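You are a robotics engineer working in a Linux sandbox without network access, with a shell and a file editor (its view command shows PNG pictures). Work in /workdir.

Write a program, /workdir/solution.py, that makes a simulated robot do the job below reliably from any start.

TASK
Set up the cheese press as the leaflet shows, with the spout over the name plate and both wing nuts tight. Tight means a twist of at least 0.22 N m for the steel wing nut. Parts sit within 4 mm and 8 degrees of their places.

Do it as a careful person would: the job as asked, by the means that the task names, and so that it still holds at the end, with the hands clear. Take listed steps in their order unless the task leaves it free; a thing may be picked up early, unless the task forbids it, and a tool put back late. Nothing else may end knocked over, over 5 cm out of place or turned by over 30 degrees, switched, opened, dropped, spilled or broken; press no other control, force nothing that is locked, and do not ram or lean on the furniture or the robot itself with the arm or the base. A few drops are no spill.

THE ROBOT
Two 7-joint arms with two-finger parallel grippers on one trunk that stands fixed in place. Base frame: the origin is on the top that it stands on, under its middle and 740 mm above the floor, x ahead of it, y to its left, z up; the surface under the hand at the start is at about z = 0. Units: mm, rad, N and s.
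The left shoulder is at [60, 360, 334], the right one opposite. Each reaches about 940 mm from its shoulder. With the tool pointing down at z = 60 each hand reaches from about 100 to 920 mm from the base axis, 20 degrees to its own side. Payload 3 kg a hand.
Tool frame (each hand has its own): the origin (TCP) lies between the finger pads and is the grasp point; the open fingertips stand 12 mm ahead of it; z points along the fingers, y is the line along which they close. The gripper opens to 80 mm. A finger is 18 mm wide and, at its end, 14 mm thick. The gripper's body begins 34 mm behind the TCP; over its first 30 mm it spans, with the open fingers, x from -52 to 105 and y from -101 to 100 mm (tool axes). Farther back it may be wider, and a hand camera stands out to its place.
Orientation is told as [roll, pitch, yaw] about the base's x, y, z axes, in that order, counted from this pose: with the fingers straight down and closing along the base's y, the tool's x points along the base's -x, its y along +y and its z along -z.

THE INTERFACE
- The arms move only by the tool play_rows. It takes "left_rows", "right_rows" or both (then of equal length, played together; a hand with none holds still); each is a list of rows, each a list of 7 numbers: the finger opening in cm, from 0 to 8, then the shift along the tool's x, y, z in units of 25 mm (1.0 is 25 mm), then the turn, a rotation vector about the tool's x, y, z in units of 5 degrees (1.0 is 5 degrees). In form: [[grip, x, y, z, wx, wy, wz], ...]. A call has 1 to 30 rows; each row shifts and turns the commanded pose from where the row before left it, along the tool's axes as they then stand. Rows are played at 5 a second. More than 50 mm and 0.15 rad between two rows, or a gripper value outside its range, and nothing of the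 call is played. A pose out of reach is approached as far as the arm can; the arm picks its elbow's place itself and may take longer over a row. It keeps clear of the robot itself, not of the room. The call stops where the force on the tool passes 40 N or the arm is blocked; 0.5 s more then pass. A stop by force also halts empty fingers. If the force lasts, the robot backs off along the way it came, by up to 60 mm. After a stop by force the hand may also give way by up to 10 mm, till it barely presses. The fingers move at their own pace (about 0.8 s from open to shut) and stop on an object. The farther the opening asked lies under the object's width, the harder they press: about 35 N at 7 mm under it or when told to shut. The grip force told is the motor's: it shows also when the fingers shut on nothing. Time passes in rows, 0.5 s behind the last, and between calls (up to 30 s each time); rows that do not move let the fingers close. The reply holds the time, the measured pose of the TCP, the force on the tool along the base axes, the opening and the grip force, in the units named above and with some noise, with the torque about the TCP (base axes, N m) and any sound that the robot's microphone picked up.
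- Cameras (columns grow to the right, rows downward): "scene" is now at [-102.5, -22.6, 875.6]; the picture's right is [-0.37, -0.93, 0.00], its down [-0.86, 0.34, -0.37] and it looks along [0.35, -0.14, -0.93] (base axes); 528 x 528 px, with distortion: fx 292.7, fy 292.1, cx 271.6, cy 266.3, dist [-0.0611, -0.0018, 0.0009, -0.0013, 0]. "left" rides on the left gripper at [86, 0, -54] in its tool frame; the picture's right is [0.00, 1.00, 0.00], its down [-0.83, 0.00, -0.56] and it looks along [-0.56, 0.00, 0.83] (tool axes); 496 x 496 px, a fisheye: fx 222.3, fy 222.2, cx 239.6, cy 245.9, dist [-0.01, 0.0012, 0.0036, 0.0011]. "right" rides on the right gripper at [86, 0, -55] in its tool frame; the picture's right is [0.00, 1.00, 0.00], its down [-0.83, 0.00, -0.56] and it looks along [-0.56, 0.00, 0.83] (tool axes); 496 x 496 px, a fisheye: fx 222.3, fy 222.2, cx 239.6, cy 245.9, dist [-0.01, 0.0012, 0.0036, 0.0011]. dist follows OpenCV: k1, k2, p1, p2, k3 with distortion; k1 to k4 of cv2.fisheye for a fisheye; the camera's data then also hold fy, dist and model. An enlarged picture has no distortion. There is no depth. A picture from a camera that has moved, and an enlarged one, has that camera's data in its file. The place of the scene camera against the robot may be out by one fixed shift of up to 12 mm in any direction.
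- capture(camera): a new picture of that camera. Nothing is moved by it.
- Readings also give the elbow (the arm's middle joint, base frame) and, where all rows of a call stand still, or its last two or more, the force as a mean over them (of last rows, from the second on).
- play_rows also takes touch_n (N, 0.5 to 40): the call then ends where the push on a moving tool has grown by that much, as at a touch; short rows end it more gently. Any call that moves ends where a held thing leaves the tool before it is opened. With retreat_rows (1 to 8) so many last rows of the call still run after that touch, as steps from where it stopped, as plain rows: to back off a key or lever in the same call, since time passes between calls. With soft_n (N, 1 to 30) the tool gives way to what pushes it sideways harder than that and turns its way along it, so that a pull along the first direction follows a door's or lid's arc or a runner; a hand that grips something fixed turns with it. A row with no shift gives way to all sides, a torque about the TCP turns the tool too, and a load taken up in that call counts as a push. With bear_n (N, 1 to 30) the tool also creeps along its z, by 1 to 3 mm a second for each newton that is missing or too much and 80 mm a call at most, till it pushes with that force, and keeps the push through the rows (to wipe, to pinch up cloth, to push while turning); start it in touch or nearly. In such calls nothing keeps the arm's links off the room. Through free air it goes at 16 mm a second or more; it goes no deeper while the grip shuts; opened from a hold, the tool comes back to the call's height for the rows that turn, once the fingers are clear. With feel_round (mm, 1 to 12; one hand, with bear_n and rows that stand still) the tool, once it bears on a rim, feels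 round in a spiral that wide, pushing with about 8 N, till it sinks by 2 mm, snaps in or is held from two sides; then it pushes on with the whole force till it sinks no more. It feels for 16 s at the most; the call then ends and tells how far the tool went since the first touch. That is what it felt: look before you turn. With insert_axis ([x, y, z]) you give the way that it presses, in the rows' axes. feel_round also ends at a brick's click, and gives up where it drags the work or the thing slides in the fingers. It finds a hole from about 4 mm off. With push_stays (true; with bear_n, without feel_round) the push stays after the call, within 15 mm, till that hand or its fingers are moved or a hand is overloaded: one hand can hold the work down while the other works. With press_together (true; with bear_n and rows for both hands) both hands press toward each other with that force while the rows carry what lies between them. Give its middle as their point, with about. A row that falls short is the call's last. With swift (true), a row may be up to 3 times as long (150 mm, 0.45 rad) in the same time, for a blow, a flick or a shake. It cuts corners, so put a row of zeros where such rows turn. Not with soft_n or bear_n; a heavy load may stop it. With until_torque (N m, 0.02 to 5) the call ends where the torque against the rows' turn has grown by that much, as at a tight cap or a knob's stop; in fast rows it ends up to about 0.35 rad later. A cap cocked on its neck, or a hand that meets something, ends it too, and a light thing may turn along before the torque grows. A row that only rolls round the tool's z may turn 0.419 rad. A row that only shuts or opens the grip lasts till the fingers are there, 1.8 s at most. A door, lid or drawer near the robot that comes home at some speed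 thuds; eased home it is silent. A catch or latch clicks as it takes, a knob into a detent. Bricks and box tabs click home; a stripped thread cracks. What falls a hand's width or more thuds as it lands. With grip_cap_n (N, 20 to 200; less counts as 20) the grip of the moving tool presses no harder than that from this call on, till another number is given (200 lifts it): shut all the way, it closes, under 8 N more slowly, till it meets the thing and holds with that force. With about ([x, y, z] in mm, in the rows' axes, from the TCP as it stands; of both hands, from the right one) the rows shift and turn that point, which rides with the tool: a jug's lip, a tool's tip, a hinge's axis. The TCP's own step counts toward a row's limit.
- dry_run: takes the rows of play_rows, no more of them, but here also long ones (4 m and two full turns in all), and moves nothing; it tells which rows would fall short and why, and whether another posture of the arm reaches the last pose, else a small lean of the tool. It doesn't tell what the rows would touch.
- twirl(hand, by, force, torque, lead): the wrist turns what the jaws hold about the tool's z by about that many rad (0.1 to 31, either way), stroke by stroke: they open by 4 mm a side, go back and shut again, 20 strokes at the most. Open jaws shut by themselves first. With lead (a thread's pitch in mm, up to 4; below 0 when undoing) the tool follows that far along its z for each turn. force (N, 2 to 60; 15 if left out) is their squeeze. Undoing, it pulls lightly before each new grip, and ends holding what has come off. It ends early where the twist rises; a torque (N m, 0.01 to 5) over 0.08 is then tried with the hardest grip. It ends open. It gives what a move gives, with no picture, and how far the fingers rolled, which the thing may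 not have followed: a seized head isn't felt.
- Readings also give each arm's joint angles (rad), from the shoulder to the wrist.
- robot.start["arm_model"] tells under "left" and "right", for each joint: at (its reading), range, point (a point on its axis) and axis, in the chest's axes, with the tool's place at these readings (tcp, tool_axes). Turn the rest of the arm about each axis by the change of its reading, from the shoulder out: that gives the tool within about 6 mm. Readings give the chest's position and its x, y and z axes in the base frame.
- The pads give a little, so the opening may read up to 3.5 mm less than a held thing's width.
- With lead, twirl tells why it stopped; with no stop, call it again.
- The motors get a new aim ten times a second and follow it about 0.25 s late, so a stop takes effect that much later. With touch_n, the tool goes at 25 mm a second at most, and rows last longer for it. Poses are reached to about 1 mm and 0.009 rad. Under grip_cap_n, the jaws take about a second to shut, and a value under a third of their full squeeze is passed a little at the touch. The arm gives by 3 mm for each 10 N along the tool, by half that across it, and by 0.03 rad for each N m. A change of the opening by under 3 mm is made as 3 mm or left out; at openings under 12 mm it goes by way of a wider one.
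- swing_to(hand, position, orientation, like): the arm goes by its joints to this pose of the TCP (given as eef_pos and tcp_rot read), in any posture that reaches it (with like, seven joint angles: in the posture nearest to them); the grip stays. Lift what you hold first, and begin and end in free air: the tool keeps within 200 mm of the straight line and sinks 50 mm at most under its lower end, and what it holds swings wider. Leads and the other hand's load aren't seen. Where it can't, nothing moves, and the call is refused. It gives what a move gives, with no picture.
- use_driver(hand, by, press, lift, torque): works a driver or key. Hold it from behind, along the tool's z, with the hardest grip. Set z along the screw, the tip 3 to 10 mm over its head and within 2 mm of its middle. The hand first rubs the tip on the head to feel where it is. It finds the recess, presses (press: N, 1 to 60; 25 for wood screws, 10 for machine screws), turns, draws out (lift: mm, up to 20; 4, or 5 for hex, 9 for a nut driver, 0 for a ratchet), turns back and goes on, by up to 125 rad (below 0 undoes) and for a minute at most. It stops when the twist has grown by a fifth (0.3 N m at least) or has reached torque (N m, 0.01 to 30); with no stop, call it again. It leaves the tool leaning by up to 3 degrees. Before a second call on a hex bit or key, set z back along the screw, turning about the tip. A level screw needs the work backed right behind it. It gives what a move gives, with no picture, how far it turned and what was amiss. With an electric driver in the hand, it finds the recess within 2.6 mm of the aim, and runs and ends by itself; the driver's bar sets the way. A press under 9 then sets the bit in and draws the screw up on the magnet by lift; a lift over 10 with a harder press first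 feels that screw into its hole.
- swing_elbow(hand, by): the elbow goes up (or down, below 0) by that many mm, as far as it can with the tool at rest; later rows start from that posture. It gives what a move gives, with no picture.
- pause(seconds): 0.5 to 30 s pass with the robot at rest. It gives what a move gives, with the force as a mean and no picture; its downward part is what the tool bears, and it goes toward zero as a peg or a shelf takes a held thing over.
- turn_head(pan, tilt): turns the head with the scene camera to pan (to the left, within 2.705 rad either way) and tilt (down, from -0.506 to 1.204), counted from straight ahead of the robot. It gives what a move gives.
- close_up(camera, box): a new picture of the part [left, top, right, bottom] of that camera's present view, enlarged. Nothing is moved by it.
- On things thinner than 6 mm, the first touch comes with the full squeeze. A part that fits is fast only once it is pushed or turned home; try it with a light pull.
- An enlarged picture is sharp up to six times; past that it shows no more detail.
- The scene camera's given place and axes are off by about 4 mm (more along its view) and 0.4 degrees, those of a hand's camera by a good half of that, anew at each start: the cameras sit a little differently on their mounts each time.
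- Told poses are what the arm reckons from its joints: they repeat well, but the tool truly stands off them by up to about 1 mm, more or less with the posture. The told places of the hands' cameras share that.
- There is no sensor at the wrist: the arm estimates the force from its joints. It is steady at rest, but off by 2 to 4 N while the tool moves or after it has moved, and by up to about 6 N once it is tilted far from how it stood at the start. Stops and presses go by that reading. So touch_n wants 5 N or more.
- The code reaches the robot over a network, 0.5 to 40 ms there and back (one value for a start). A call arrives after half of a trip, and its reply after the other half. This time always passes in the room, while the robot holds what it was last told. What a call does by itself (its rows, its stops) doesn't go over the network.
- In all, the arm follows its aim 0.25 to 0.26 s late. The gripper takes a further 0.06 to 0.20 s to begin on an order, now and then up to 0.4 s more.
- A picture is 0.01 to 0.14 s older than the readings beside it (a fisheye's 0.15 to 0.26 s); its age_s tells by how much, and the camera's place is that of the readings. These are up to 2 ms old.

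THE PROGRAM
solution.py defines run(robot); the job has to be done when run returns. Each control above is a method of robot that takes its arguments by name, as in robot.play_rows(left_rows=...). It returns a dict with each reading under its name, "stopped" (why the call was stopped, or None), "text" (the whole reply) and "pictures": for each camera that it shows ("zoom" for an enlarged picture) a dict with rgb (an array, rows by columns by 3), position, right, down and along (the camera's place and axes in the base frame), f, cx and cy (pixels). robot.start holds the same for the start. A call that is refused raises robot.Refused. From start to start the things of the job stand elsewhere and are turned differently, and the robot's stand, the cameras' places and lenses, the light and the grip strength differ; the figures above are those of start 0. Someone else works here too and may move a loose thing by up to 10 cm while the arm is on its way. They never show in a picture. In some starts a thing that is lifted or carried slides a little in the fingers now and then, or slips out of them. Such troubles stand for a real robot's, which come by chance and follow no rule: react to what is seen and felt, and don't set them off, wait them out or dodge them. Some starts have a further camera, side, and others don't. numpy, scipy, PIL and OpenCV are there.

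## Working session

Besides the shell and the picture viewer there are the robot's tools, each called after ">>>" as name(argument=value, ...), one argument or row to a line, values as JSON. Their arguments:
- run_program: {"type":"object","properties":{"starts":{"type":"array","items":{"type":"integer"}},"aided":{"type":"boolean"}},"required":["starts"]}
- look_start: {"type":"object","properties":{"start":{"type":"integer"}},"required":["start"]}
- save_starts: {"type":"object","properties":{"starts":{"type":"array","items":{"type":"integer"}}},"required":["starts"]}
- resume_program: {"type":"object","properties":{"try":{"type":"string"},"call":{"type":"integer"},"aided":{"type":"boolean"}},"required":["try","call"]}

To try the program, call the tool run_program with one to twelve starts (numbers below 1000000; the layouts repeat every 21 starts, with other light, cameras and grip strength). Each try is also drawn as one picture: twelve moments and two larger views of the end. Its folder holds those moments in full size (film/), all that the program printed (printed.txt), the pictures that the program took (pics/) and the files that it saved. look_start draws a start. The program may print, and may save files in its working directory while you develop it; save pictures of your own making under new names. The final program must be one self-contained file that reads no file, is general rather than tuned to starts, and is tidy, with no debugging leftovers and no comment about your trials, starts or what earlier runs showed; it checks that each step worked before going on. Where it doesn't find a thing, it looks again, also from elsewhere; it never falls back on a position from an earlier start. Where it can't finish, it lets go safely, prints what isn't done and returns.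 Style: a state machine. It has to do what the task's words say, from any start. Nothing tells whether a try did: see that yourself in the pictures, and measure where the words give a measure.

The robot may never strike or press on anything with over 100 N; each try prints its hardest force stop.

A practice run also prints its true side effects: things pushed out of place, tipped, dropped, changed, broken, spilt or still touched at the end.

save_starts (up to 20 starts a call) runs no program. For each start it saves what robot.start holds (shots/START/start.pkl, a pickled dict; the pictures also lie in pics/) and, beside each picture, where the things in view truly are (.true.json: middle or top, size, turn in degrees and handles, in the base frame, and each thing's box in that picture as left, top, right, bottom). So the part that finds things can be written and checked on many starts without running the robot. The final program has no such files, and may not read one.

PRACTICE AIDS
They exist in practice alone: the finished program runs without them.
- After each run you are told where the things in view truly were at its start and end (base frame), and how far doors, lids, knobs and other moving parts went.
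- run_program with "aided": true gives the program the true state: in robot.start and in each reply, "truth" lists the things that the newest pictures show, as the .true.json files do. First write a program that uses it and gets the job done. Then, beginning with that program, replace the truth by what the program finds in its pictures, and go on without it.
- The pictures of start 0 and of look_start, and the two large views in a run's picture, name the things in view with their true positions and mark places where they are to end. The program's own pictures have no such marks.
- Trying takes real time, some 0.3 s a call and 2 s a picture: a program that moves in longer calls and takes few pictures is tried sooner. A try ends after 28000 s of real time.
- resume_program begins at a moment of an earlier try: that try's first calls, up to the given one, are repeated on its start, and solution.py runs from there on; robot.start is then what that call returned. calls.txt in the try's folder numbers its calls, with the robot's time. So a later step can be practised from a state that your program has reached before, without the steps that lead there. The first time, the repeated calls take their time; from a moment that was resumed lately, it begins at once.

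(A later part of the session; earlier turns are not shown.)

```bash
cd /workdir; ls -la . src dev; cat mk.sh; cat src/a_head.py src/b_kin.py src/c_hand.py
```

```text
.:
total 92
drwxr-xr-x  8 agent agent  4096 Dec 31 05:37 .
drwxr-xr-x 22 root  root   4096 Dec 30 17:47 ..
drwxr-xr-x  2 agent agent  4096 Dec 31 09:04 dev
-rw-r--r--  1 agent agent   133 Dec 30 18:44 last.sh
-rw-r--r--  1 agent agent  2037 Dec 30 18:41 lay.py
-rw-r--r--  1 agent agent   102 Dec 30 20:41 mk.sh
-rw-r--r--  1 agent agent   817 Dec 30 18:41 mont.py
drwxr-xr-x  2 agent agent  4096 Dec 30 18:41 pics
drwxr-xr-x 56 agent agent  4096 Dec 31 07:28 runs
drwxr-xr-x 22 agent agent  4096 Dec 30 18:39 shots
-rw-r--r--  1 agent agent 38795 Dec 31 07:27 solution.py
drwxr-xr-x  2 agent agent  4096 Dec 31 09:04 src
drwxr-xr-x  3 agent agent  4096 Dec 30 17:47 start0
-rw-r--r--  1 agent agent   677 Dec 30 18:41 summ.py

dev:
total 168
drwxr-xr-x 2 agent agent 4096 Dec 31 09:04 .
drwxr-xr-x 8 agent agent 4096 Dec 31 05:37 ..
-rw-r--r-- 1 agent agent 3811 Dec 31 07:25 aid.py
-rw-r--r-- 1 agent agent  732 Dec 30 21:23 an1.py
-rw-r--r-- 1 agent agent 1206 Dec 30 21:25 an2.py
-rw-r--r-- 1 agent agent 2680 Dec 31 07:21 c1.py
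-rw-r--r-- 1 agent agent 6425 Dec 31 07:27 c2.py
-rw-r--r-- 1 agent agent  844 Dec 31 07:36 data.py
-rw-r--r-- 1 agent agent 1413 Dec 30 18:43 e1.py
-rw-r--r-- 1 agent agent 1422 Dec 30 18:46 e2.py
-rw-r--r-- 1 agent agent 1941 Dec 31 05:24 e3.py
-rw-r--r-- 1 agent agent  733 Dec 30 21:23 e4.py
-rw-r--r-- 1 agent agent 1079 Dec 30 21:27 e5.py
-rw-r--r-- 1 agent agent 3109 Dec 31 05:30 e7.py
-rw-r--r-- 1 agent agent 6894 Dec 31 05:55 e8.py
-rw-r--r-- 1 agent agent 7652 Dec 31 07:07 e9.py
-rw-r--r-- 1 agent agent 2349 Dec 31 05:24 exp.py
-rw-r--r-- 1 agent agent 3379 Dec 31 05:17 feas.py
-rw-r--r-- 1 agent agent 1258 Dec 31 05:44 feas2.py
-rw-r--r-- 1 agent agent 1063 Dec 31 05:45 feas3.py
-rw-r--r-- 1 agent agent  797 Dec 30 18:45 k1.py
-rw-r--r-- 1 agent agent  697 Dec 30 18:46 k2.py
-rw-r--r-- 1 agent agent 2152 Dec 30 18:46 kin0.py
-rw-r--r-- 1 agent agent 6417 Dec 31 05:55 nutx.py
-rw-r--r-- 1 agent agent 1834 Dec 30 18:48 pv.py
-rw-r--r-- 1 agent agent 3178 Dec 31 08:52 shp.py
-rw-r--r-- 1 agent agent  920 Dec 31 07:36 t1.py
-rw-r--r-- 1 agent agent 1209 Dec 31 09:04 t10.py
-rw-r--r-- 1 agent agent 1423 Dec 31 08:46 t2.py
-rw-r--r-- 1 agent agent  495 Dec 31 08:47 t3.py
-rw-r--r-- 1 agent agent  843 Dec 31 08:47 t4.py
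-rw-r--r-- 1 agent agent 1859 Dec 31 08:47 t5.py
-rw-r--r-- 1 agent agent  878 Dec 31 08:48 t6.py
-rw-r--r-- 1 agent agent 1568 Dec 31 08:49 t7.py
-rw-r--r-- 1 agent agent 2059 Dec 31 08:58 t8.py
-rw-r--r-- 1 agent agent  854 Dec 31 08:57 t9.py
-rw-r--r-- 1 agent agent 1395 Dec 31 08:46 vis.py
-rw-r--r-- 1 agent agent 3360 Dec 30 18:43 x0.py

src:
total 92
drwxr-xr-x 2 agent agent  4096 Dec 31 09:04 .
drwxr-xr-x 8 agent agent  4096 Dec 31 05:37 ..
-rw-r--r-- 1 agent agent  3250 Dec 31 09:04 a_head.py
-rw-r--r-- 1 agent agent  9228 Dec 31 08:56 b_kin.py
-rw-r--r-- 1 agent agent  5275 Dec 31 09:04 c_hand.py
-rw-r--r-- 1 agent agent 10266 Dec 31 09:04 d_plan.py
-rw-r--r-- 1 agent agent  6797 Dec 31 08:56 e_shape.py
-rw-r--r-- 1 agent agent  9852 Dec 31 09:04 f_see.py
-rw-r--r-- 1 agent agent  6851 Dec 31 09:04 g_kind.py
-rw-r--r-- 1 agent agent  9162 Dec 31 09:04 h_find.py
-rw-r--r-- 1 agent agent  7339 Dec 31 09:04 i_room.py
cat src/a_head.py src/b_kin.py src/c_hand.py src/d_plan.py dev/aid.py dev/exp.py dev/$1 > solution.py
"""Sets up the cheese press: tray, hoop, follower, pusher, beam, two springs and two wing nuts.

Units are mm, rad and N; poses are (position, rotation matrix) in the base frame.
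"""
from dataclasses import dataclass, field
from enum import Enum, auto

import cv2
import numpy as np
from scipy.spatial.transform import Rotation

# ---------------------------------------------------------------------------------------------
# Sizes of the parts
# ---------------------------------------------------------------------------------------------
BOARD_HALF, BOARD_TOP = (125.0, 85.0), 32.0
ROD_X, ROD_R, ROD_TOP = 88.0, 4.0, 220.0
PEG_XY = 51.0
TRAY_R, TRAY_TOP, TRAY_FLOOR, SPOUT_END = 66.0, 20.0, 4.0, 94.0
HOOP_R, HOOP_WALL, HOOP_TOP, CURD_TOP = 46.0, 3.0, 75.0, 48.0
DISC_R, DISC_TOP, KNOB_R, KNOB_TOP = 41.4, 11.5, 11.7, 35.0
PUSHER_R, PUSHER_TOP = 20.8, 52.0
BEAM_HALF, BEAM_TOP, BEAM_HOLE_R = (110.0, 17.0), 22.0, 4.5
SPRING_R, SPRING_BORE_R, SPRING_TOP = 9.0, 4.7, 32.0
BOSS_R, BOSS_TOP, WING_TIP, WING_GRIP, WING_TOP = 8.4, 11.5, 21.0, 16.5, 23.0

UP = np.array([0.0, 0.0, 1.0])
TOOL_DOWN = np.diag([-1.0, 1.0, -1.0])


class Trouble(Exception):
    """A step did not work; the state machine decides what to try next."""


class Refusal(Trouble):
    """The robot refused a call, and nothing moved."""


# ---------------------------------------------------------------------------------------------
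# Geometry
# ---------------------------------------------------------------------------------------------
def turn(axis, angle):
    return Rotation.from_rotvec(np.asarray(axis, float) * angle).as_matrix()


def yawed(angle):
    return turn(UP, angle)


def tool_down(yaw, lean=0.0):
    """Fingers down; a positive lean lifts the camera and swings the fingers toward its side."""
    return yawed(yaw) @ TOOL_DOWN @ turn((0, 1, 0), lean)


def turn_between(a, b):
    """The rotation vector from a to b, in the axes of a."""
    return Rotation.from_matrix(a.T @ b).as_rotvec()


def wrap(angle, period=2 * np.pi):
    return (angle + period / 2) % period - period / 2


def heading(vector):
    return np.arctan2(vector[1], vector[0])


def unit(vector):
    return vector / np.linalg.norm(vector, axis=-1, keepdims=True)


def at_height(point, z):
    return np.array([point[0], point[1], z], float)


def circle(radius, z, count, x=0.0, y=0.0):
    angle = np.arange(count) * 2 * np.pi / count
    return np.column_stack([x + radius * np.cos(angle), y + radius * np.sin(angle), np.full(count, z)])


@dataclass
class Pose:
    p: np.ndarray
    R: np.ndarray

    def __matmul__(self, other):
        return Pose(self.p + self.R @ other.p, self.R @ other.R)

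    def apply(self, points):
        return np.asarray(points, float) @ self.R.T + self.p

    def inverse(self):
        return Pose(-self.R.T @ self.p, self.R.T)

    def shifted(self, by):
        return Pose(self.p + by, self.R)

    def apart(self, other):
        """The distance and the angle to the other pose."""
        return np.linalg.norm(self.p - other.p), np.linalg.norm(turn_between(self.R, other.R))

    @property
    def yaw(self):
        return heading(self.R[:, 0])


def flat(x, y, z=0.0, yaw=0.0):
    return Pose(np.array([x, y, z], float), yawed(yaw))


# ---------------------------------------------------------------------------------------------
# The arms: kinematics and shape (the right arm at zero readings; the left is its mirror image)
# ---------------------------------------------------------------------------------------------
SHOULDER = np.array([60.0, -360.0, 334.0])
JOINT_POINTS = np.array([[0, 0, 0], [0, 0, 0], [0, 0, 316], [82.5, 0, 316], [0, 0, 700], [0, 0, 700],
                         [-88, 0, 807]])
JOINT_AXES = np.array([[0, 0, 1], [0, 1, 0]] * 3 + [[0, 0, 1]], float)
TCP_AT_ZERO = np.array([-88.0, 0.0, 907.0])
# Balls that fill the links: joint, centre, radius.
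LINK_BALLS = np.array([
    (0, 0, -80, 0, 56), (0, 0, -30, 0, 58), (0, 0, -35, -70, 58), (0, 0, 0, -130, 58),
    (1, 0, 30, 0, 58), (1, 0, 80, 0, 56), (1, 0, 35, 70, 58), (1, 0, 0, 130, 58), (1, 0, 0, 180, 57),
    (2, 0, 0, 235, 58), (2, 40, 35, 280, 56), (2, 82, 60, 316, 56), (2, 82, 20, 316, 56),
    (3, 82, -20, 316, 56), (3, 82, -60, 316, 56), (3, 40, -35, 350, 56), (3, 0, 0, 400, 58),
    (4, 0, 0, 455, 58), (4, 0, 20, 500, 54), (4, 0, 62, 545, 42), (4, 0, 82, 590, 36),
    (4, 0, 88, 635, 38), (4, 0, 82, 700, 50), (4, 0, 35, 700, 50),
    (5, 0, -5, 700, 50), (5, -45, 0, 700, 44), (5, -88, 0, 662, 48), (5, -88, 0, 700, 47),
    (5, -88, 0, 738, 46), (6, -88, 0, 772, 47)], float)
# Balls that fill the gripper, in its tool frame: body, its edges, plugs, rear box and camera.
HAND_BALLS = np.array(
    [(0, y, z, 22) for y in np.linspace(-80, 80, 7) for z in (-56, -88)]
    + [(x, y, -42, 8) for x in (-12, 12) for y in np.linspace(-93, 93, 7)]
    + [(0, -66, -128, 23), (0, 66, -128, 23), (0, -90, -112, 15), (0, 90, -112, 15)]
    + [(-42, y, z, 11) for y in (-7, 7) for z in (-53, -72)]
    + [(95, 0, -66, 19), (74, 0, -77, 8), (60, 0, -83, 8), (46, 0, -89, 8)], float)
# One finger: x, distance out from its pad, z, radius.
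FINGER_BALLS = np.array([(-3, 7, 5, 7), (3, 7, 5, 7), (0, 8, -6, 9), (0, 13, -16, 11), (0, 16, -27, 12)], float)


class Chain:
    """Kinematics of one arm, for many postures at once."""

    def __init__(self, side, limits):
        self.mirror = np.array([1.0, 1.0 if side == "right" else -1.0, 1.0])
        self.shoulder = SHOULDER * self.mirror
        self.points = JOINT_POINTS * self.mirror + self.shoulder
        self.axes = JOINT_AXES * self.mirror * self.mirror[1]
        self.tcp = TCP_AT_ZERO * self.mirror + self.shoulder
        self.low, self.high = np.array(limits, float).T

    def links(self, q):
        rot, shift = np.tile(np.eye(3), (len(q), 1, 1)), np.zeros((len(q), 3))
        rots, shifts = [], []
        for joint, (point, axis) in enumerate(zip(self.points, self.axes)):
            skew = np.cross(np.eye(3), axis)
            angle = q[:, joint, None, None]
            step = np.eye(3) + np.sin(angle) * skew + (1 - np.cos(angle)) * (skew @ skew)
            shift = shift + np.einsum("nij,nj->ni", rot, point - step @ point)
            rot = rot @ step
            rots.append(rot)
            shifts.append(shift)
        return np.stack(rots, 1), np.stack(shifts, 1)

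    def tool(self, q):
        rots, shifts = self.links(q)
        return rots[:, 6] @ self.tcp + shifts[:, 6], rots[:, 6]

    def pose(self, q):
        p, rot = self.tool(q[None])
        return Pose(p[0], rot[0])

    def balls(self, q, carried):
        """Centres of the link balls, followed by those of the balls carried in the tool frame."""
        rots, shifts = self.links(q)
        link = LINK_BALLS[:, 0].astype(int)
        centres = LINK_BALLS[:, 1:4] * self.mirror + self.shoulder
        arm = np.einsum("nkij,kj->nki", rots[:, link], centres) + shifts[:, link]
        tool = (carried[:, :3] + self.tcp) @ rots[:, 6].transpose(0, 2, 1) + shifts[:, 6, None]
        return np.concatenate([arm, tool], 1)

    def solve(self, q, p, rot, steps):
        """Least-motion steps from the postures q toward the poses; tells which have arrived."""
        for step in range(steps + 1):
            rots, shifts = self.links(q)
            tip = rots[:, 6] @ self.tcp + shifts[:, 6]
            off = Rotation.from_matrix(rot @ rots[:, 6].transpose(0, 2, 1)).as_rotvec()
            error = np.hstack([(p - tip) / 300, off])
            if step == steps:
                return q, np.linalg.norm(error, axis=1) < 2e-3
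            axes = np.einsum("nkij,kj->nki", rots, self.axes)
            levers = tip[:, None] - np.einsum("nkij,kj->nki", rots, self.points) - shifts
            jac = np.concatenate([np.cross(axes, levers) / 300, axes], 2)
            weights = np.linalg.solve(jac.transpose(0, 2, 1) @ jac + 1e-3 * np.eye(6), error[..., None])
            change = (jac @ weights)[..., 0]
            change /= np.maximum(1, np.abs(change).max(1, keepdims=True) / 0.5)
            q = np.clip(q + change, self.low, self.high)

    def guesses(self, p, rot):
        """Postures from which to solve for each pose, and the pose that each is meant for.

        The elbow is up or swung to either side; close to the shoulder the forearm is also rolled.
        """
        wrist = (p - 207 * rot[:, :, 2] - self.shoulder) * self.mirror
        radius = np.hypot(wrist[:, 0], wrist[:, 1])
        plain = [(swing, np.nan) for swing in (0, -0.4, 0.4, -0.8, 0.8, -1.25, 1.25, -1.7, 1.7)]
        rolled = [(swing, roll) for swing in (0, -0.5, 0.5) for roll in (-2.5, -1.8, -1.0, 1.0, 1.8, 2.5)]
        index, swing, roll = np.array([(k, *seed) for k in range(len(p))
                                       for seed in (plain + rolled if radius[k] < 400 else plain)]).T
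        index, free = index.astype(int), np.isnan(roll)
        q = np.zeros((len(index), 7))
        q[:, 0] = np.arctan2(wrist[index, 1], wrist[index, 0]) + swing
        q[:, 0] -= np.where(free, 0, np.arctan2(88 * np.sin(roll), radius[index] - 88 * np.cos(roll)))
        q[:, 1] = np.where(free, (radius[index] - 480) / 330, 0.1)
        q[:, 2] = -swing
        q[:, 3] = np.where(free, np.clip(2.35 - 1.3 * q[:, 1], 0.8, 2.9), 2.9)
        q = np.clip(q, self.low, self.high)
        mirror = np.diag(self.mirror)
        rest = mirror @ self.links(q)[0][:, 3].transpose(0, 2, 1) @ rot[index] @ mirror
        q[:, 4] = np.where(free, np.arctan2(rest[:, 1, 2], rest[:, 0, 2]), roll)
        q[:, 4] -= np.where(free & (np.abs(q[:, 4]) > 2.0) & (rest[:, 2, 2] > 0.75), np.pi * np.sign(q[:, 4]), 0)
        rest = Rotation.from_rotvec(-q[:, 4, None] * UP).as_matrix() @ rest
        q[:, 5] = np.arctan2(rest[:, 0, 2], rest[:, 2, 2])
        middle = (self.low[6] + self.high[6]) / 2
        q[:, 6] = middle + wrap(np.arctan2(rest[:, 1, 0], rest[:, 1, 1]) - middle)
        return np.clip(q, self.low, self.high), index

    def follow(self, q, p, rot, count):
        """The postures that straight rows from q to the poses pass through, and which get there."""
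        start, start_rot = self.tool(q)
        spin = Rotation.from_matrix(start_rot.transpose(0, 2, 1) @ rot).as_rotvec()
        path, reached = [q], np.ones(len(q), bool)
        for part in np.arange(1, count + 1) / count:
            aim = start_rot @ Rotation.from_rotvec(spin * part).as_matrix()
            q, there = self.solve(q, start + (p - start) * part, aim, 3)
            path.append(q)
            reached &= there
        return np.stack(path, 1), reached

    def slack(self, q):
        """How far each posture is from a joint's end or from the stretched arm."""
        return np.minimum(np.minimum(q - self.low, self.high - q).min(-1), q[..., 3] - 0.62)


def prism(x, y, z0, z1, radius, half=(0.0, 0.0), yaw=0.0, taper=0.0):
    """An upright solid whose plan is a rectangle grown by the radius; with taper, its -y side slopes back."""
    return (x, y, yaw, half[0], half[1], radius, z0, z1, taper)


def prism_distance(points, prisms):
    """Distance from each point to the nearest of the prisms."""
    nearest = np.full(points.shape[:-1], 1e3, np.float32)
    x, y, z = np.moveaxis(points.astype(np.float32), -1, 0)
    for cx, cy, yaw, hx, hy, radius, z0, z1, taper in np.array(prisms, np.float32).reshape(-1, 9):
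        span = hx + hy + radius + 110
        close = (z < z1 + 110) & (np.abs(x - cx) < span) & (np.abs(y - cy) < span)
        dx, dy, dz = x[close] - cx, y[close] - cy, np.maximum(z0 - z[close], z[close] - z1)
        u = np.abs(dx * np.cos(yaw) + dy * np.sin(yaw)) - hx
        v = dy * np.cos(yaw) - dx * np.sin(yaw)
        v = np.maximum(v - hy, (taper * z[close] - hy - v) / np.hypot(1, taper))
        side = np.hypot(np.maximum(u, 0), np.maximum(v, 0)) + np.minimum(np.maximum(u, v), 0) - radius
        distance = np.hypot(np.maximum(side, 0), np.maximum(dz, 0)) + np.minimum(np.maximum(side, dz), 0)
        nearest[close] = np.minimum(nearest[close], distance)
    return nearest


def prism_round(points, z0, z1, margin):
    """The upright box or cylinder that holds the points more closely."""
    plan = points[:, :2].astype(np.float32)
    centre, radius = cv2.minEnclosingCircle(plan)
    middle, size, angle = cv2.minAreaRect(plan)
    if np.pi * radius ** 2 < size[0] * size[1]:
        return prism(*centre, z0, z1, radius + margin)
    return prism(*middle, z0, z1, margin, np.array(size) / 2, np.radians(angle))


# ---------------------------------------------------------------------------------------------
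# Talking to the robot
# ---------------------------------------------------------------------------------------------
class Link:
    """Calls the robot and keeps its newest readings."""

    def __init__(self, robot):
        self.robot = robot
        self.readings = robot.start

    def call(self, name, **arguments):
        try:
            reply = getattr(self.robot, name)(**arguments)
        except self.robot.Refused as refusal:
            raise Refusal(f"{name} was refused: {refusal}") from None
        if "left_eef_pos" in reply:
            self.readings = reply
        return reply


@dataclass
class Load:
    """What the planner needs of a hand: its gap, balls round what it holds, and how far that may be tipped."""
    gap: float
    balls: np.ndarray = field(default_factory=lambda: np.zeros((0, 4)))
    tilt: float = np.pi


class Hand:
    """One arm with its gripper."""

    def __init__(self, link, side):
        self.link, self.side = link, side
        self.chain = Chain(side, link.readings["arm_model"][side]["range"])
        self.opening = 80.0
        self.load = Load(self.opening)
        self.aim = self.pose

    def read(self, name):
        return np.array(self.link.readings[f"{self.side}_{name}"], float)

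    @property
    def pose(self):
        return Pose(self.read("eef_pos"), Rotation.from_euler("xyz", self.read("tcp_rot")).as_matrix() @ TOOL_DOWN)

    @property
    def q(self):
        return self.read("joint angles")

    @property
    def gap(self):
        return float(self.read("finger_gap"))

    def row(self, shift=(0, 0, 0), spin=(0, 0, 0)):
        return [self.opening / 10, *(float(s) / 25 for s in shift), *(float(np.degrees(s)) / 5 for s in spin)]

    def play(self, rows, **options):
        """Plays the rows, and keeps track of the commanded pose from which the next ones count."""
        for first in range(0, len(rows), 30):
            batch = rows[first:first + 30]
            reply = self.link.call("play_rows", **{f"{self.side}_rows": batch}, **options)
            if reply["stopped"] or "out of reach" in reply["text"] or "bear_n" in options:
                self.aim = self.pose
                break
            for row in batch:
                self.aim = self.aim @ Pose(np.array(row[1:4]) * 25, turn(row[4:], np.radians(5)))
        return reply

    def rows_to(self, goal, step, swivel=0.13):
        """Rows along the straight way to the goal; fast ones begin and end at half the pace."""
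        shift, spin = goal.p - self.aim.p, turn_between(self.aim.R, goal.R)
        count = int(np.ceil(max(np.linalg.norm(shift) / step, np.linalg.norm(spin) / swivel, 1)))
        parts = np.array([0.5] + [1.0] * (count - 1) + [0.5] if count > 1 and step > 6 else [1.0] * count) / count
        rows, rot = [], self.aim.R
        for part in parts:
            rows.append(self.row(rot.T @ shift * part, spin * part))
            rot = rot @ turn(spin, part)
        return rows

    def move(self, goal, step=30.0):
        """Goes straight to the goal through free air."""
        reply = self.play(self.rows_to(goal, step))
        if reply["stopped"]:
            raise Trouble(f"the {self.side} arm was stopped: {reply['stopped']}")
        if "out of reach" in reply["text"]:
            raise Trouble(f"the {self.side} arm fell short of its aim")

    def settle(self, goal, within=0.5, step=25.0):
        """Goes to the goal and takes out what is left over."""
        self.move(goal, step)
        for _ in range(3):
            off, twist = goal.p - self.pose.p, turn_between(self.pose.R, goal.R)
            if np.linalg.norm(off) < within and np.linalg.norm(twist) < 0.016 * within:
                break
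            self.move(self.aim @ Pose(self.aim.R.T @ off * 0.8, turn(twist, 0.6)))

    def rise(self, z, step=25.0):
        if z > self.aim.p[2] + 1:
            self.move(Pose(at_height(self.aim.p, z), self.aim.R), step)

    def feel_down(self, z, force=6.0):
        """Lowers the tool to the height or till it touches; a touch counts once it is felt twice at one place."""
        for attempt in range(4):
            before = self.pose.p[2]
            stop = self.play(self.rows_to(Pose(at_height(self.aim.p, z), self.aim.R), 5.0), touch_n=force)["stopped"]
            if stop and "left the tool" in stop:
                raise Trouble(f"the {self.side} arm was stopped: {stop}")
            if not stop or self.pose.p[2] < z + 1 or (attempt and before - self.pose.p[2] < 3):
                return
            self.move(self.aim.shifted(UP * 1.5))

    def jaws(self, opening):
        self.opening = float(np.clip(opening, 0, 80))
        self.play([self.row()])
        self.load = Load(self.gap)

    def swing(self, q):
        goal = self.chain.pose(q)
        angles = Rotation.from_matrix(goal.R @ TOOL_DOWN).as_euler("xyz")
        reply = self.link.call("swing_to", hand=self.side, position=goal.p.tolist(), orientation=angles.tolist(),
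                               like=q.tolist())
        self.aim = self.pose if reply["stopped"] else goal
        if reply["stopped"]:
            raise Trouble(f"the {self.side} arm was stopped: {reply['stopped']}")
```

```bash
cd /workdir; cat src/d_plan.py src/e_shape.py
```

```text
# ---------------------------------------------------------------------------------------------
# Planning: postures and ways that keep clear of the room
# ---------------------------------------------------------------------------------------------
PARK = np.array([0.0, -0.28, 0.0, 1.57, 0.0, 2.2, 0.0])
LEAST_CLEARANCE = 3.0
ROBOT_SOLIDS = [prism(0, 0, 0, 1000, 38), prism(5, 0, 0, 140, 62), prism(-70, 0, 790, 1000, 100),
                prism(20, 360, 0, 140, 65, (50, 30)), prism(20, -360, 0, 140, 65, (50, 30)),
                prism(60, 360, 0, 200, 60), prism(60, -360, 0, 200, 60)]


@dataclass
class Reach:
    """A posture from which one of the asked ways can be played as straight rows."""
    cost: float
    index: int
    entry: np.ndarray
    key: np.ndarray
    clearance: float


def joint_distance(a, b):
    """The cost of going from one posture to another; rolling the forearm over costs most."""
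    change = np.abs(a - b)
    return 0.08 * change.sum(-1) + 1.5 * np.maximum(0, change[..., 4] - 1.5)


class Planner:
    def __init__(self, hands):
        self.hands = hands
        self.solids = {}
        self.random = np.random.default_rng(0)

    def other(self, hand):
        return next(h for h in self.hands if h is not hand)

    def clearance(self, hand, q, load, touches=(), other=PARK):
        """The least room round the arm in each posture. Fingers and load may meet the things in touches."""
        fingers = np.vstack([FINGER_BALLS + (0, load.gap / 2, 0, 0)] * 2)
        fingers[len(FINGER_BALLS):, 1] *= -1
        carried = np.vstack([HAND_BALLS, fingers, load.balls])
        centres = hand.chain.balls(q, carried)
        radii = np.r_[LINK_BALLS[:, 4], carried[:, 3]]
        links, body = len(LINK_BALLS), len(LINK_BALLS) + len(HAND_BALLS)
        joint = LINK_BALLS[:, 0]
        margin = np.r_[np.where(joint < 5, 12.0, 5.0), np.zeros(len(carried))]

        firm = [solid for name, solids in self.solids.items() if name not in touches for solid in solids]
        room = prism_distance(centres, firm)
        room[:, :body] = np.minimum(room[:, :body], prism_distance(
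            centres[:, :body], [solid for name in touches for solid in self.solids.get(name, ())]))
        above = slice(0, body if "table" in touches else None)
        room[:, above] = np.minimum(room[:, above], centres[:, above, 2])

        mate = self.other(hand)
        mate_hand = np.array([(0, -55, -75, 62), (0, 55, -75, 62), (80, 0, -70, 35), (0, 0, -15, 55)], float)
        mate_centres = mate.chain.balls(other[None], mate_hand)[0]
        mate_solids = [prism(*c[:2], c[2] - r, c[2] + r, r)
                       for c, r in zip(mate_centres, np.r_[LINK_BALLS[:, 4], mate_hand[:, 3]])]
        moving = slice(int((joint < 1).sum()), None)
        free = slice(int((joint < 2).sum()), None)
        room[:, moving] = np.minimum(room[:, moving], prism_distance(centres[:, moving], mate_solids) - 15)
        room[:, free] = np.minimum(room[:, free], prism_distance(centres[:, free], ROBOT_SOLIDS) - 6)
        least = (room - radii - margin).min(1)

        wrist, trunk, forearm = links - 8, int((joint < 2).sum()), int((joint < 5).sum())
        for far, near, bonus in ((slice(wrist, None), slice(0, trunk), -8), (slice(links, None), slice(trunk, forearm), 5)):
            a, b = centres[:, far].astype(np.float32), centres[:, near].astype(np.float32)
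            square = (a * a).sum(2)[:, :, None] + (b * b).sum(2)[:, None] - 2 * a @ b.transpose(0, 2, 1)
            apart = np.sqrt(np.maximum(square, 0)) - radii[far, None] - radii[near]
            least = np.minimum(least, apart.min((1, 2)) + bonus)
        return least

    def reaches(self, hand, ways, load, touches=(), costs=None, near=None):
        """Ranks postures for the ways. Each way lists poses from its innermost one out to its entry."""
        if not ways:
            return []
        chain = hand.chain
        p = np.array([[pose.p for pose in way] for way in ways])
        rot = np.array([[pose.R for pose in way] for way in ways])
        q, index = chain.guesses(p[:, 0], rot[:, 0])
        q, good = chain.solve(q, p[index, 0], rot[index, 0], 14)
        good &= chain.slack(q) > 0.04
        q, index = q[good], index[good]
        if len(q):
            good = self.clearance(hand, q, load, touches) > LEAST_CLEARANCE
            q, index = q[good], index[good]
        path = q[:, None]
        for leg in range(1, p.shape[1]):
            if not len(path):
                break
            length = np.linalg.norm(p[:, leg] - p[:, leg - 1], axis=1).max() / 30
            angle = np.linalg.norm(turn_between(rot[0, leg - 1], rot[0, leg])) / 0.2
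            more, good = chain.follow(path[:, -1], p[index, leg], rot[index, leg], int(max(length, angle)) + 1)
            good &= chain.slack(more).min(1) > 0.04
            path, index = np.concatenate([path, more[:, 1:]], 1)[good], index[good]
        if not len(path):
            return []
        room = self.clearance(hand, path.reshape(-1, 7), load, touches).reshape(len(path), -1).min(1)
        key, entry = path[:, 0], path[:, -1]
        cost = (np.maximum(0, 28 - room) ** 2 / 120 + 25 * np.maximum(0, 0.35 - chain.slack(path).min(1)) ** 2
                + 0.35 * key[:, 2] ** 2 + 0.2 * key[:, 4] ** 2 + joint_distance(entry, hand.q if near is None else near))
        if costs is not None:
            cost += np.asarray(costs)[index]
        return [Reach(cost[k], index[k], entry[k], key[k], room[k]) for k in np.argsort(cost) if room[k] > LEAST_CLEARANCE]

    def route(self, hand, start, goal, load, other=PARK):
        """Postures that lead from the start to the goal by straight moves of the joints, or None."""
        chain, ends = hand.chain, np.array([start, goal])
        end_p, end_rot = chain.tool(ends)
        end_room = self.clearance(hand, ends, load, other=other) - 2
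        steepest = np.cos(min(np.pi, np.arccos(np.clip(-end_rot[:, 2, 2].max(), -1, 1)) + load.tilt))

        def free(q, room):
            p, rot = chain.tool(q)
            need = (end_room + 0.15 * np.linalg.norm(p[:, None] - end_p, axis=2)).min(1)
            clear = self.clearance(hand, q, load, other=other) >= np.minimum(need, room)
            return clear & (-rot[:, 2, 2] >= steepest) & (p[:, 2] > end_p[:, 2].min() - 25)

        def free_legs(starts, stops, room):
            starts, stops = np.broadcast_arrays(np.atleast_2d(starts), np.atleast_2d(stops))
            good = np.ones(len(starts), bool)
            for step in (0.3, 0.03):
                legs = [np.linspace(a, b, int(np.abs(b - a).max() / step) + 2) for a, b in zip(starts[good], stops[good])]
                if legs:
                    firsts = np.cumsum([0] + [len(leg) for leg in legs[:-1]])
                    good[good] = np.logical_and.reduceat(free(np.vstack(legs), room), firsts)
            return good

        def length(a, b):
            return np.linalg.norm((a - b) * (1, 1, 1, 1, 0.5, 0.5, 0.2), axis=-1)

        if free_legs(*ends, 20)[0]:
            return list(ends)
        rises = np.tile([60.0, 140, 220, 300, 380], 2)[:, None] * UP
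        lifted = chain.follow(ends.repeat(5, 0), end_p.repeat(5, 0) + rises, end_rot.repeat(5, 0), 6)[0][:, -1]
        for room, count, spread in ((20, 12, 0.15), (18, 70, 0.3), (10, 140, 0.5), (5, 240, 0.7)):
            first, last = lifted[self.random.integers(0, 5, count)], lifted[self.random.integers(5, 10, count)]
            vias = first + (last - first) * self.random.random((count, 1)) + self.random.normal(0, spread, (count, 7))
            if len(load.balls):
                p, rot = chain.tool(vias)
                vias = chain.solve(vias, p, np.array([tool_down(heading(-r[:, 0])) for r in rot]), 3)[0]
            vias = np.vstack([lifted, np.clip(vias, chain.low + 0.1, chain.high - 0.1)])
            vias = vias[free(vias, room)]
            if not len(vias):
                continue
            near, far = free_legs(ends[0], vias, room), free_legs(vias, goal, room)
            pairs = np.array([(a, b) for a in np.flatnonzero(near) for b in np.flatnonzero(far)], int).reshape(-1, 2)
            a, b = vias[pairs[:, 0]], vias[pairs[:, 1]]
            order = np.argsort(length(ends[0], a) + length(a, b) + length(b, goal) + 0.5 * (pairs[:, 0] != pairs[:, 1]))
            for batch in np.array_split(order[:160], 8):
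                for k in batch[free_legs(a[batch], b[batch], room)]:
                    return [ends[0], a[k], b[k], goal]
        return None

    def leg(self, hand, goal, halvings=3):
        """Swings along a checked leg, in halves where it bows or is refused; tells whether the arm kept to it."""
        p = hand.chain.tool(np.linspace(hand.q, goal, 13))[0]
        bow = np.linalg.norm(p - np.linspace(p[0], p[-1], 13), axis=1).max()
        if not halvings or (bow < 130 and min(p[0, 2], p[-1, 2]) - p[:, 2].min() < 30):
            try:
                hand.swing(goal)
                return np.abs(hand.q - goal).max() < 0.35
            except Refusal:
                if not halvings:
                    hand.move(hand.chain.pose(goal))
                    return np.abs(hand.q - goal).max() < 0.35
        return self.leg(hand, (hand.q + goal) / 2, halvings - 1) and self.leg(hand, goal, halvings - 1)

    def travel(self, hand, goal):
        """Takes the arm to the posture, planning anew where it strays."""
        for _ in range(3):
            way = self.route(hand, hand.q, goal, hand.load, self.other(hand).q)
            if way is None:
                break
            if all(self.leg(hand, b) for a, b in zip(way, way[1:]) if np.abs(a - b).max() > 0.01):
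                return
        raise Refusal(f"no free way for the {hand.side} arm")

    def enter(self, hand, reaches):
        """Parks the other arm, and takes this one to the entry of the best reach that it can get to."""
        self.park(self.other(hand))
        for reach in reaches[:5]:
            try:
                self.travel(hand, reach.entry)
                return reach
            except Refusal:
                continue
        raise Refusal(f"the {hand.side} arm cannot get there")

    def park(self, hand):
        if np.abs(hand.q - PARK).max() > 0.1:
            self.travel(hand, PARK)


# ---------------------------------------------------------------------------------------------
# Shapes: the edges that a camera sees of a thing, and what the thing hides
# ---------------------------------------------------------------------------------------------
ORIGIN = flat(0, 0)
NONE = np.zeros(3)


def edge_rows(points, tangents, face_a, face_b, radius=0.0, weight=1.0):
    """Edge samples: place, direction, the normals of both faces, rounding and weight."""
    columns = [np.broadcast_to(v, (len(points), 3)) for v in (points, tangents, face_a, face_b)]
    return np.column_stack([*columns, np.full(len(points), radius), np.full(len(points), weight)])


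def line(a, b, face_a, face_b, step, radius=0.0, weight=1.0):
    a, b = np.array(a, float), np.array(b, float)
    count = max(2, round(np.linalg.norm(b - a) / step))
    points = a + (b - a) * ((np.arange(count) + 0.5) / count)[:, None]
    return edge_rows(points, unit(b - a), face_a, face_b, radius, weight)


def ring(radius, z, step, outward=1, upward=1, rounding=0.0, weight=1.0):
    spokes = circle(1, 0, max(12, round(2 * np.pi * radius / step)))
    return edge_rows(spokes * radius + UP * z, np.cross(UP, spokes), UP * upward, spokes * outward, rounding, weight)


def walls(outline, z0, z1):
    """The planes (normal, offset) that bound a convex upright solid."""
    corners = np.column_stack([outline[:, :2], np.zeros(len(outline))])
    normals = unit(np.cross(np.roll(corners, -1, 0) - corners, UP))
    return np.vstack([np.column_stack([normals, (normals * corners).sum(1)]), (0, 0, 1, z1), (0, 0, -1, -z0)])


@dataclass
class Shape:
    edges: np.ndarray
    solids: list
    hulls: list

    def __add__(self, other):
        return Shape(np.vstack([self.edges, other.edges]), self.solids + other.solids, self.hulls + other.hulls)

    def at(self, pose):
        edges = self.edges.copy()
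        edges[:, :12] = (edges[:, :12].reshape(-1, 3) @ pose.R.T).reshape(-1, 12)
        edges[:, :3] += pose.p

        def moved(planes):
            normals = planes[:, :3] @ pose.R.T
            return np.column_stack([normals, planes[:, 3] + normals @ pose.p])

        return Shape(edges, [[moved(planes) for planes in solid] for solid in self.solids],
                     [pose.apply(hull) for hull in self.hulls])

    @property
    def corners(self):
        return np.vstack(self.hulls)

    def hides(self, eye, points):
        """Which of the points lie behind the shape. A solid is its outer planes, then those of its hollow."""
        hidden = np.zeros(len(points), bool)
        for solid in self.solids:
            spans = []
            for planes, slack in zip(solid, (-0.4, 0.4)):
                rate = (points - eye) @ planes[:, :3].T + 1e-9
                cross = (planes[:, 3] + slack - planes[:, :3] @ eye) / rate
                spans.append((np.where(rate < 0, cross, 0).max(1), np.where(rate > 0, cross, 1).min(1, initial=1)))
            (enter, leave), hollow = spans[0], spans[1:]
            hit = enter < leave
            for hollow_enter, hollow_leave in hollow:
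                hit &= (hollow_enter > enter) | (hollow_leave < leave)
            hidden |= hit
        return hidden

    def outline(self, eye, cover):
        """The edge samples seen from the eye, their directions along and across, weights, and which are rims."""
        points, tangents, face_a, face_b = np.split(self.edges[:, :12], 4, 1)
        radius, weight = self.edges[:, 12:13], self.edges[:, 13]
        toward = eye - points
        toward -= tangents * (toward * tangents).sum(1, keepdims=True)
        distance = np.linalg.norm(toward, axis=1, keepdims=True)
        toward /= distance
        facing = np.stack([(face_a * toward).sum(1), (face_b * toward).sum(1)])
        rim = facing.min(0) <= 0
        across = np.cross(tangents, toward)
        across[(across * (face_a + face_b)).sum(1) < 0] *= -1
        slant = np.minimum(radius / distance, 1)
        points = points + radius * np.where(rim[:, None], toward * slant + across * np.sqrt(1 - slant ** 2),
                                            (face_a + face_b) / np.sqrt(2))
        seen = (facing.max(0) >= 0) & (distance[:, 0] > radius[:, 0] + 1)
        seen[seen] = ~(self + cover).hides(eye, points[seen])
        weight = weight * np.where(rim, 1.0, 0.5)
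        return points[seen], tangents[seen], across[seen], weight[seen], rim[seen]


NOTHING = Shape(np.zeros((0, 14)), [], [])


def together(shapes):
    return sum(shapes, NOTHING)


def marks(*edges):
    return Shape(np.vstack(edges), [], [])


def slab(outline, z0, z1, step, rounding=0.0):
    """An upright solid over a convex, anticlockwise outline, grown by the rounding."""
    outline = np.array(outline, float)
    planes, edges = walls(outline, z0, z1), []
    sides = planes[:-2, :3]
    for a, b, side, before in zip(outline, np.roll(outline, -1, 0), sides, np.roll(sides, 1, 0)):
        edges += [line((*a, z), (*b, z), UP * way, side, step, rounding) for z, way in ((z0, -1), (z1, 1))]
        if z1 - z0 > step:
            edges.append(line((*a, z0), (*a, z1), side, before, step, rounding))
    planes[:, 3] += 0.6 * rounding
    hull = np.array([(*corner, z) for corner in outline for z in (z0, z1)])
    return Shape(np.vstack(edges), [[planes]], [hull])


def box(x, y, z, step, rounding=0.0):
    """A box over the ranges x, y and z."""
    (x0, x1), (y0, y1), (z0, z1) = np.array([x, y, z], float) + (rounding, -rounding)
    return slab([(x0, y0), (x1, y0), (x1, y1), (x0, y1)], z0, z1, step, rounding)


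def drum(radius, z0, z1, step, rounding=0.0, bore=0.0, floor=0.0):
    """An upright cylinder, hollow down to the floor if it has a bore."""
    edges = [ring(radius - rounding, z0 + rounding, step, 1, -1, rounding),
             ring(radius - rounding, z1 - rounding, step, 1, 1, rounding),
             line(UP * z0, UP * z1, NONE, NONE, step, radius), line(UP * z1, UP * z0, NONE, NONE, step, radius)]
    solid = [walls(circle(radius - 0.4 * rounding, 0, 24), z0 + 0.4 * rounding, z1 - 0.4 * rounding)]
    if bore:
        edges.append(ring(bore, z1, step, -1))
        solid.append(walls(circle(bore * 1.01, 0, 24), floor, z1 + 5))
    return Shape(np.vstack(edges), [solid], [np.vstack([circle(radius, z, 16) for z in (z0, z1)])])


def gripper_shape(gap):
    """The gripper's body and fingers in the tool frame, a little oversize."""
    pad = gap / 2
    finger = (box((-10.5, 10.5), (pad - 0.5, pad + 15), (-8, 13.5), 99)
              + slab([(pad + 7, -6), (pad + 12, -36), (pad + 30, -36), (pad + 30, -20), (pad + 17, -6)], -12, 12, 99)
              .at(Pose(NONE, np.array([[0, 0, 1], [1, 0, 0], [0, 1, 0]], float))))
    return box((-23, 23), (-103, 103), (-110, -32), 99) + finger + finger.at(flat(0, 0, 0, np.pi))
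```

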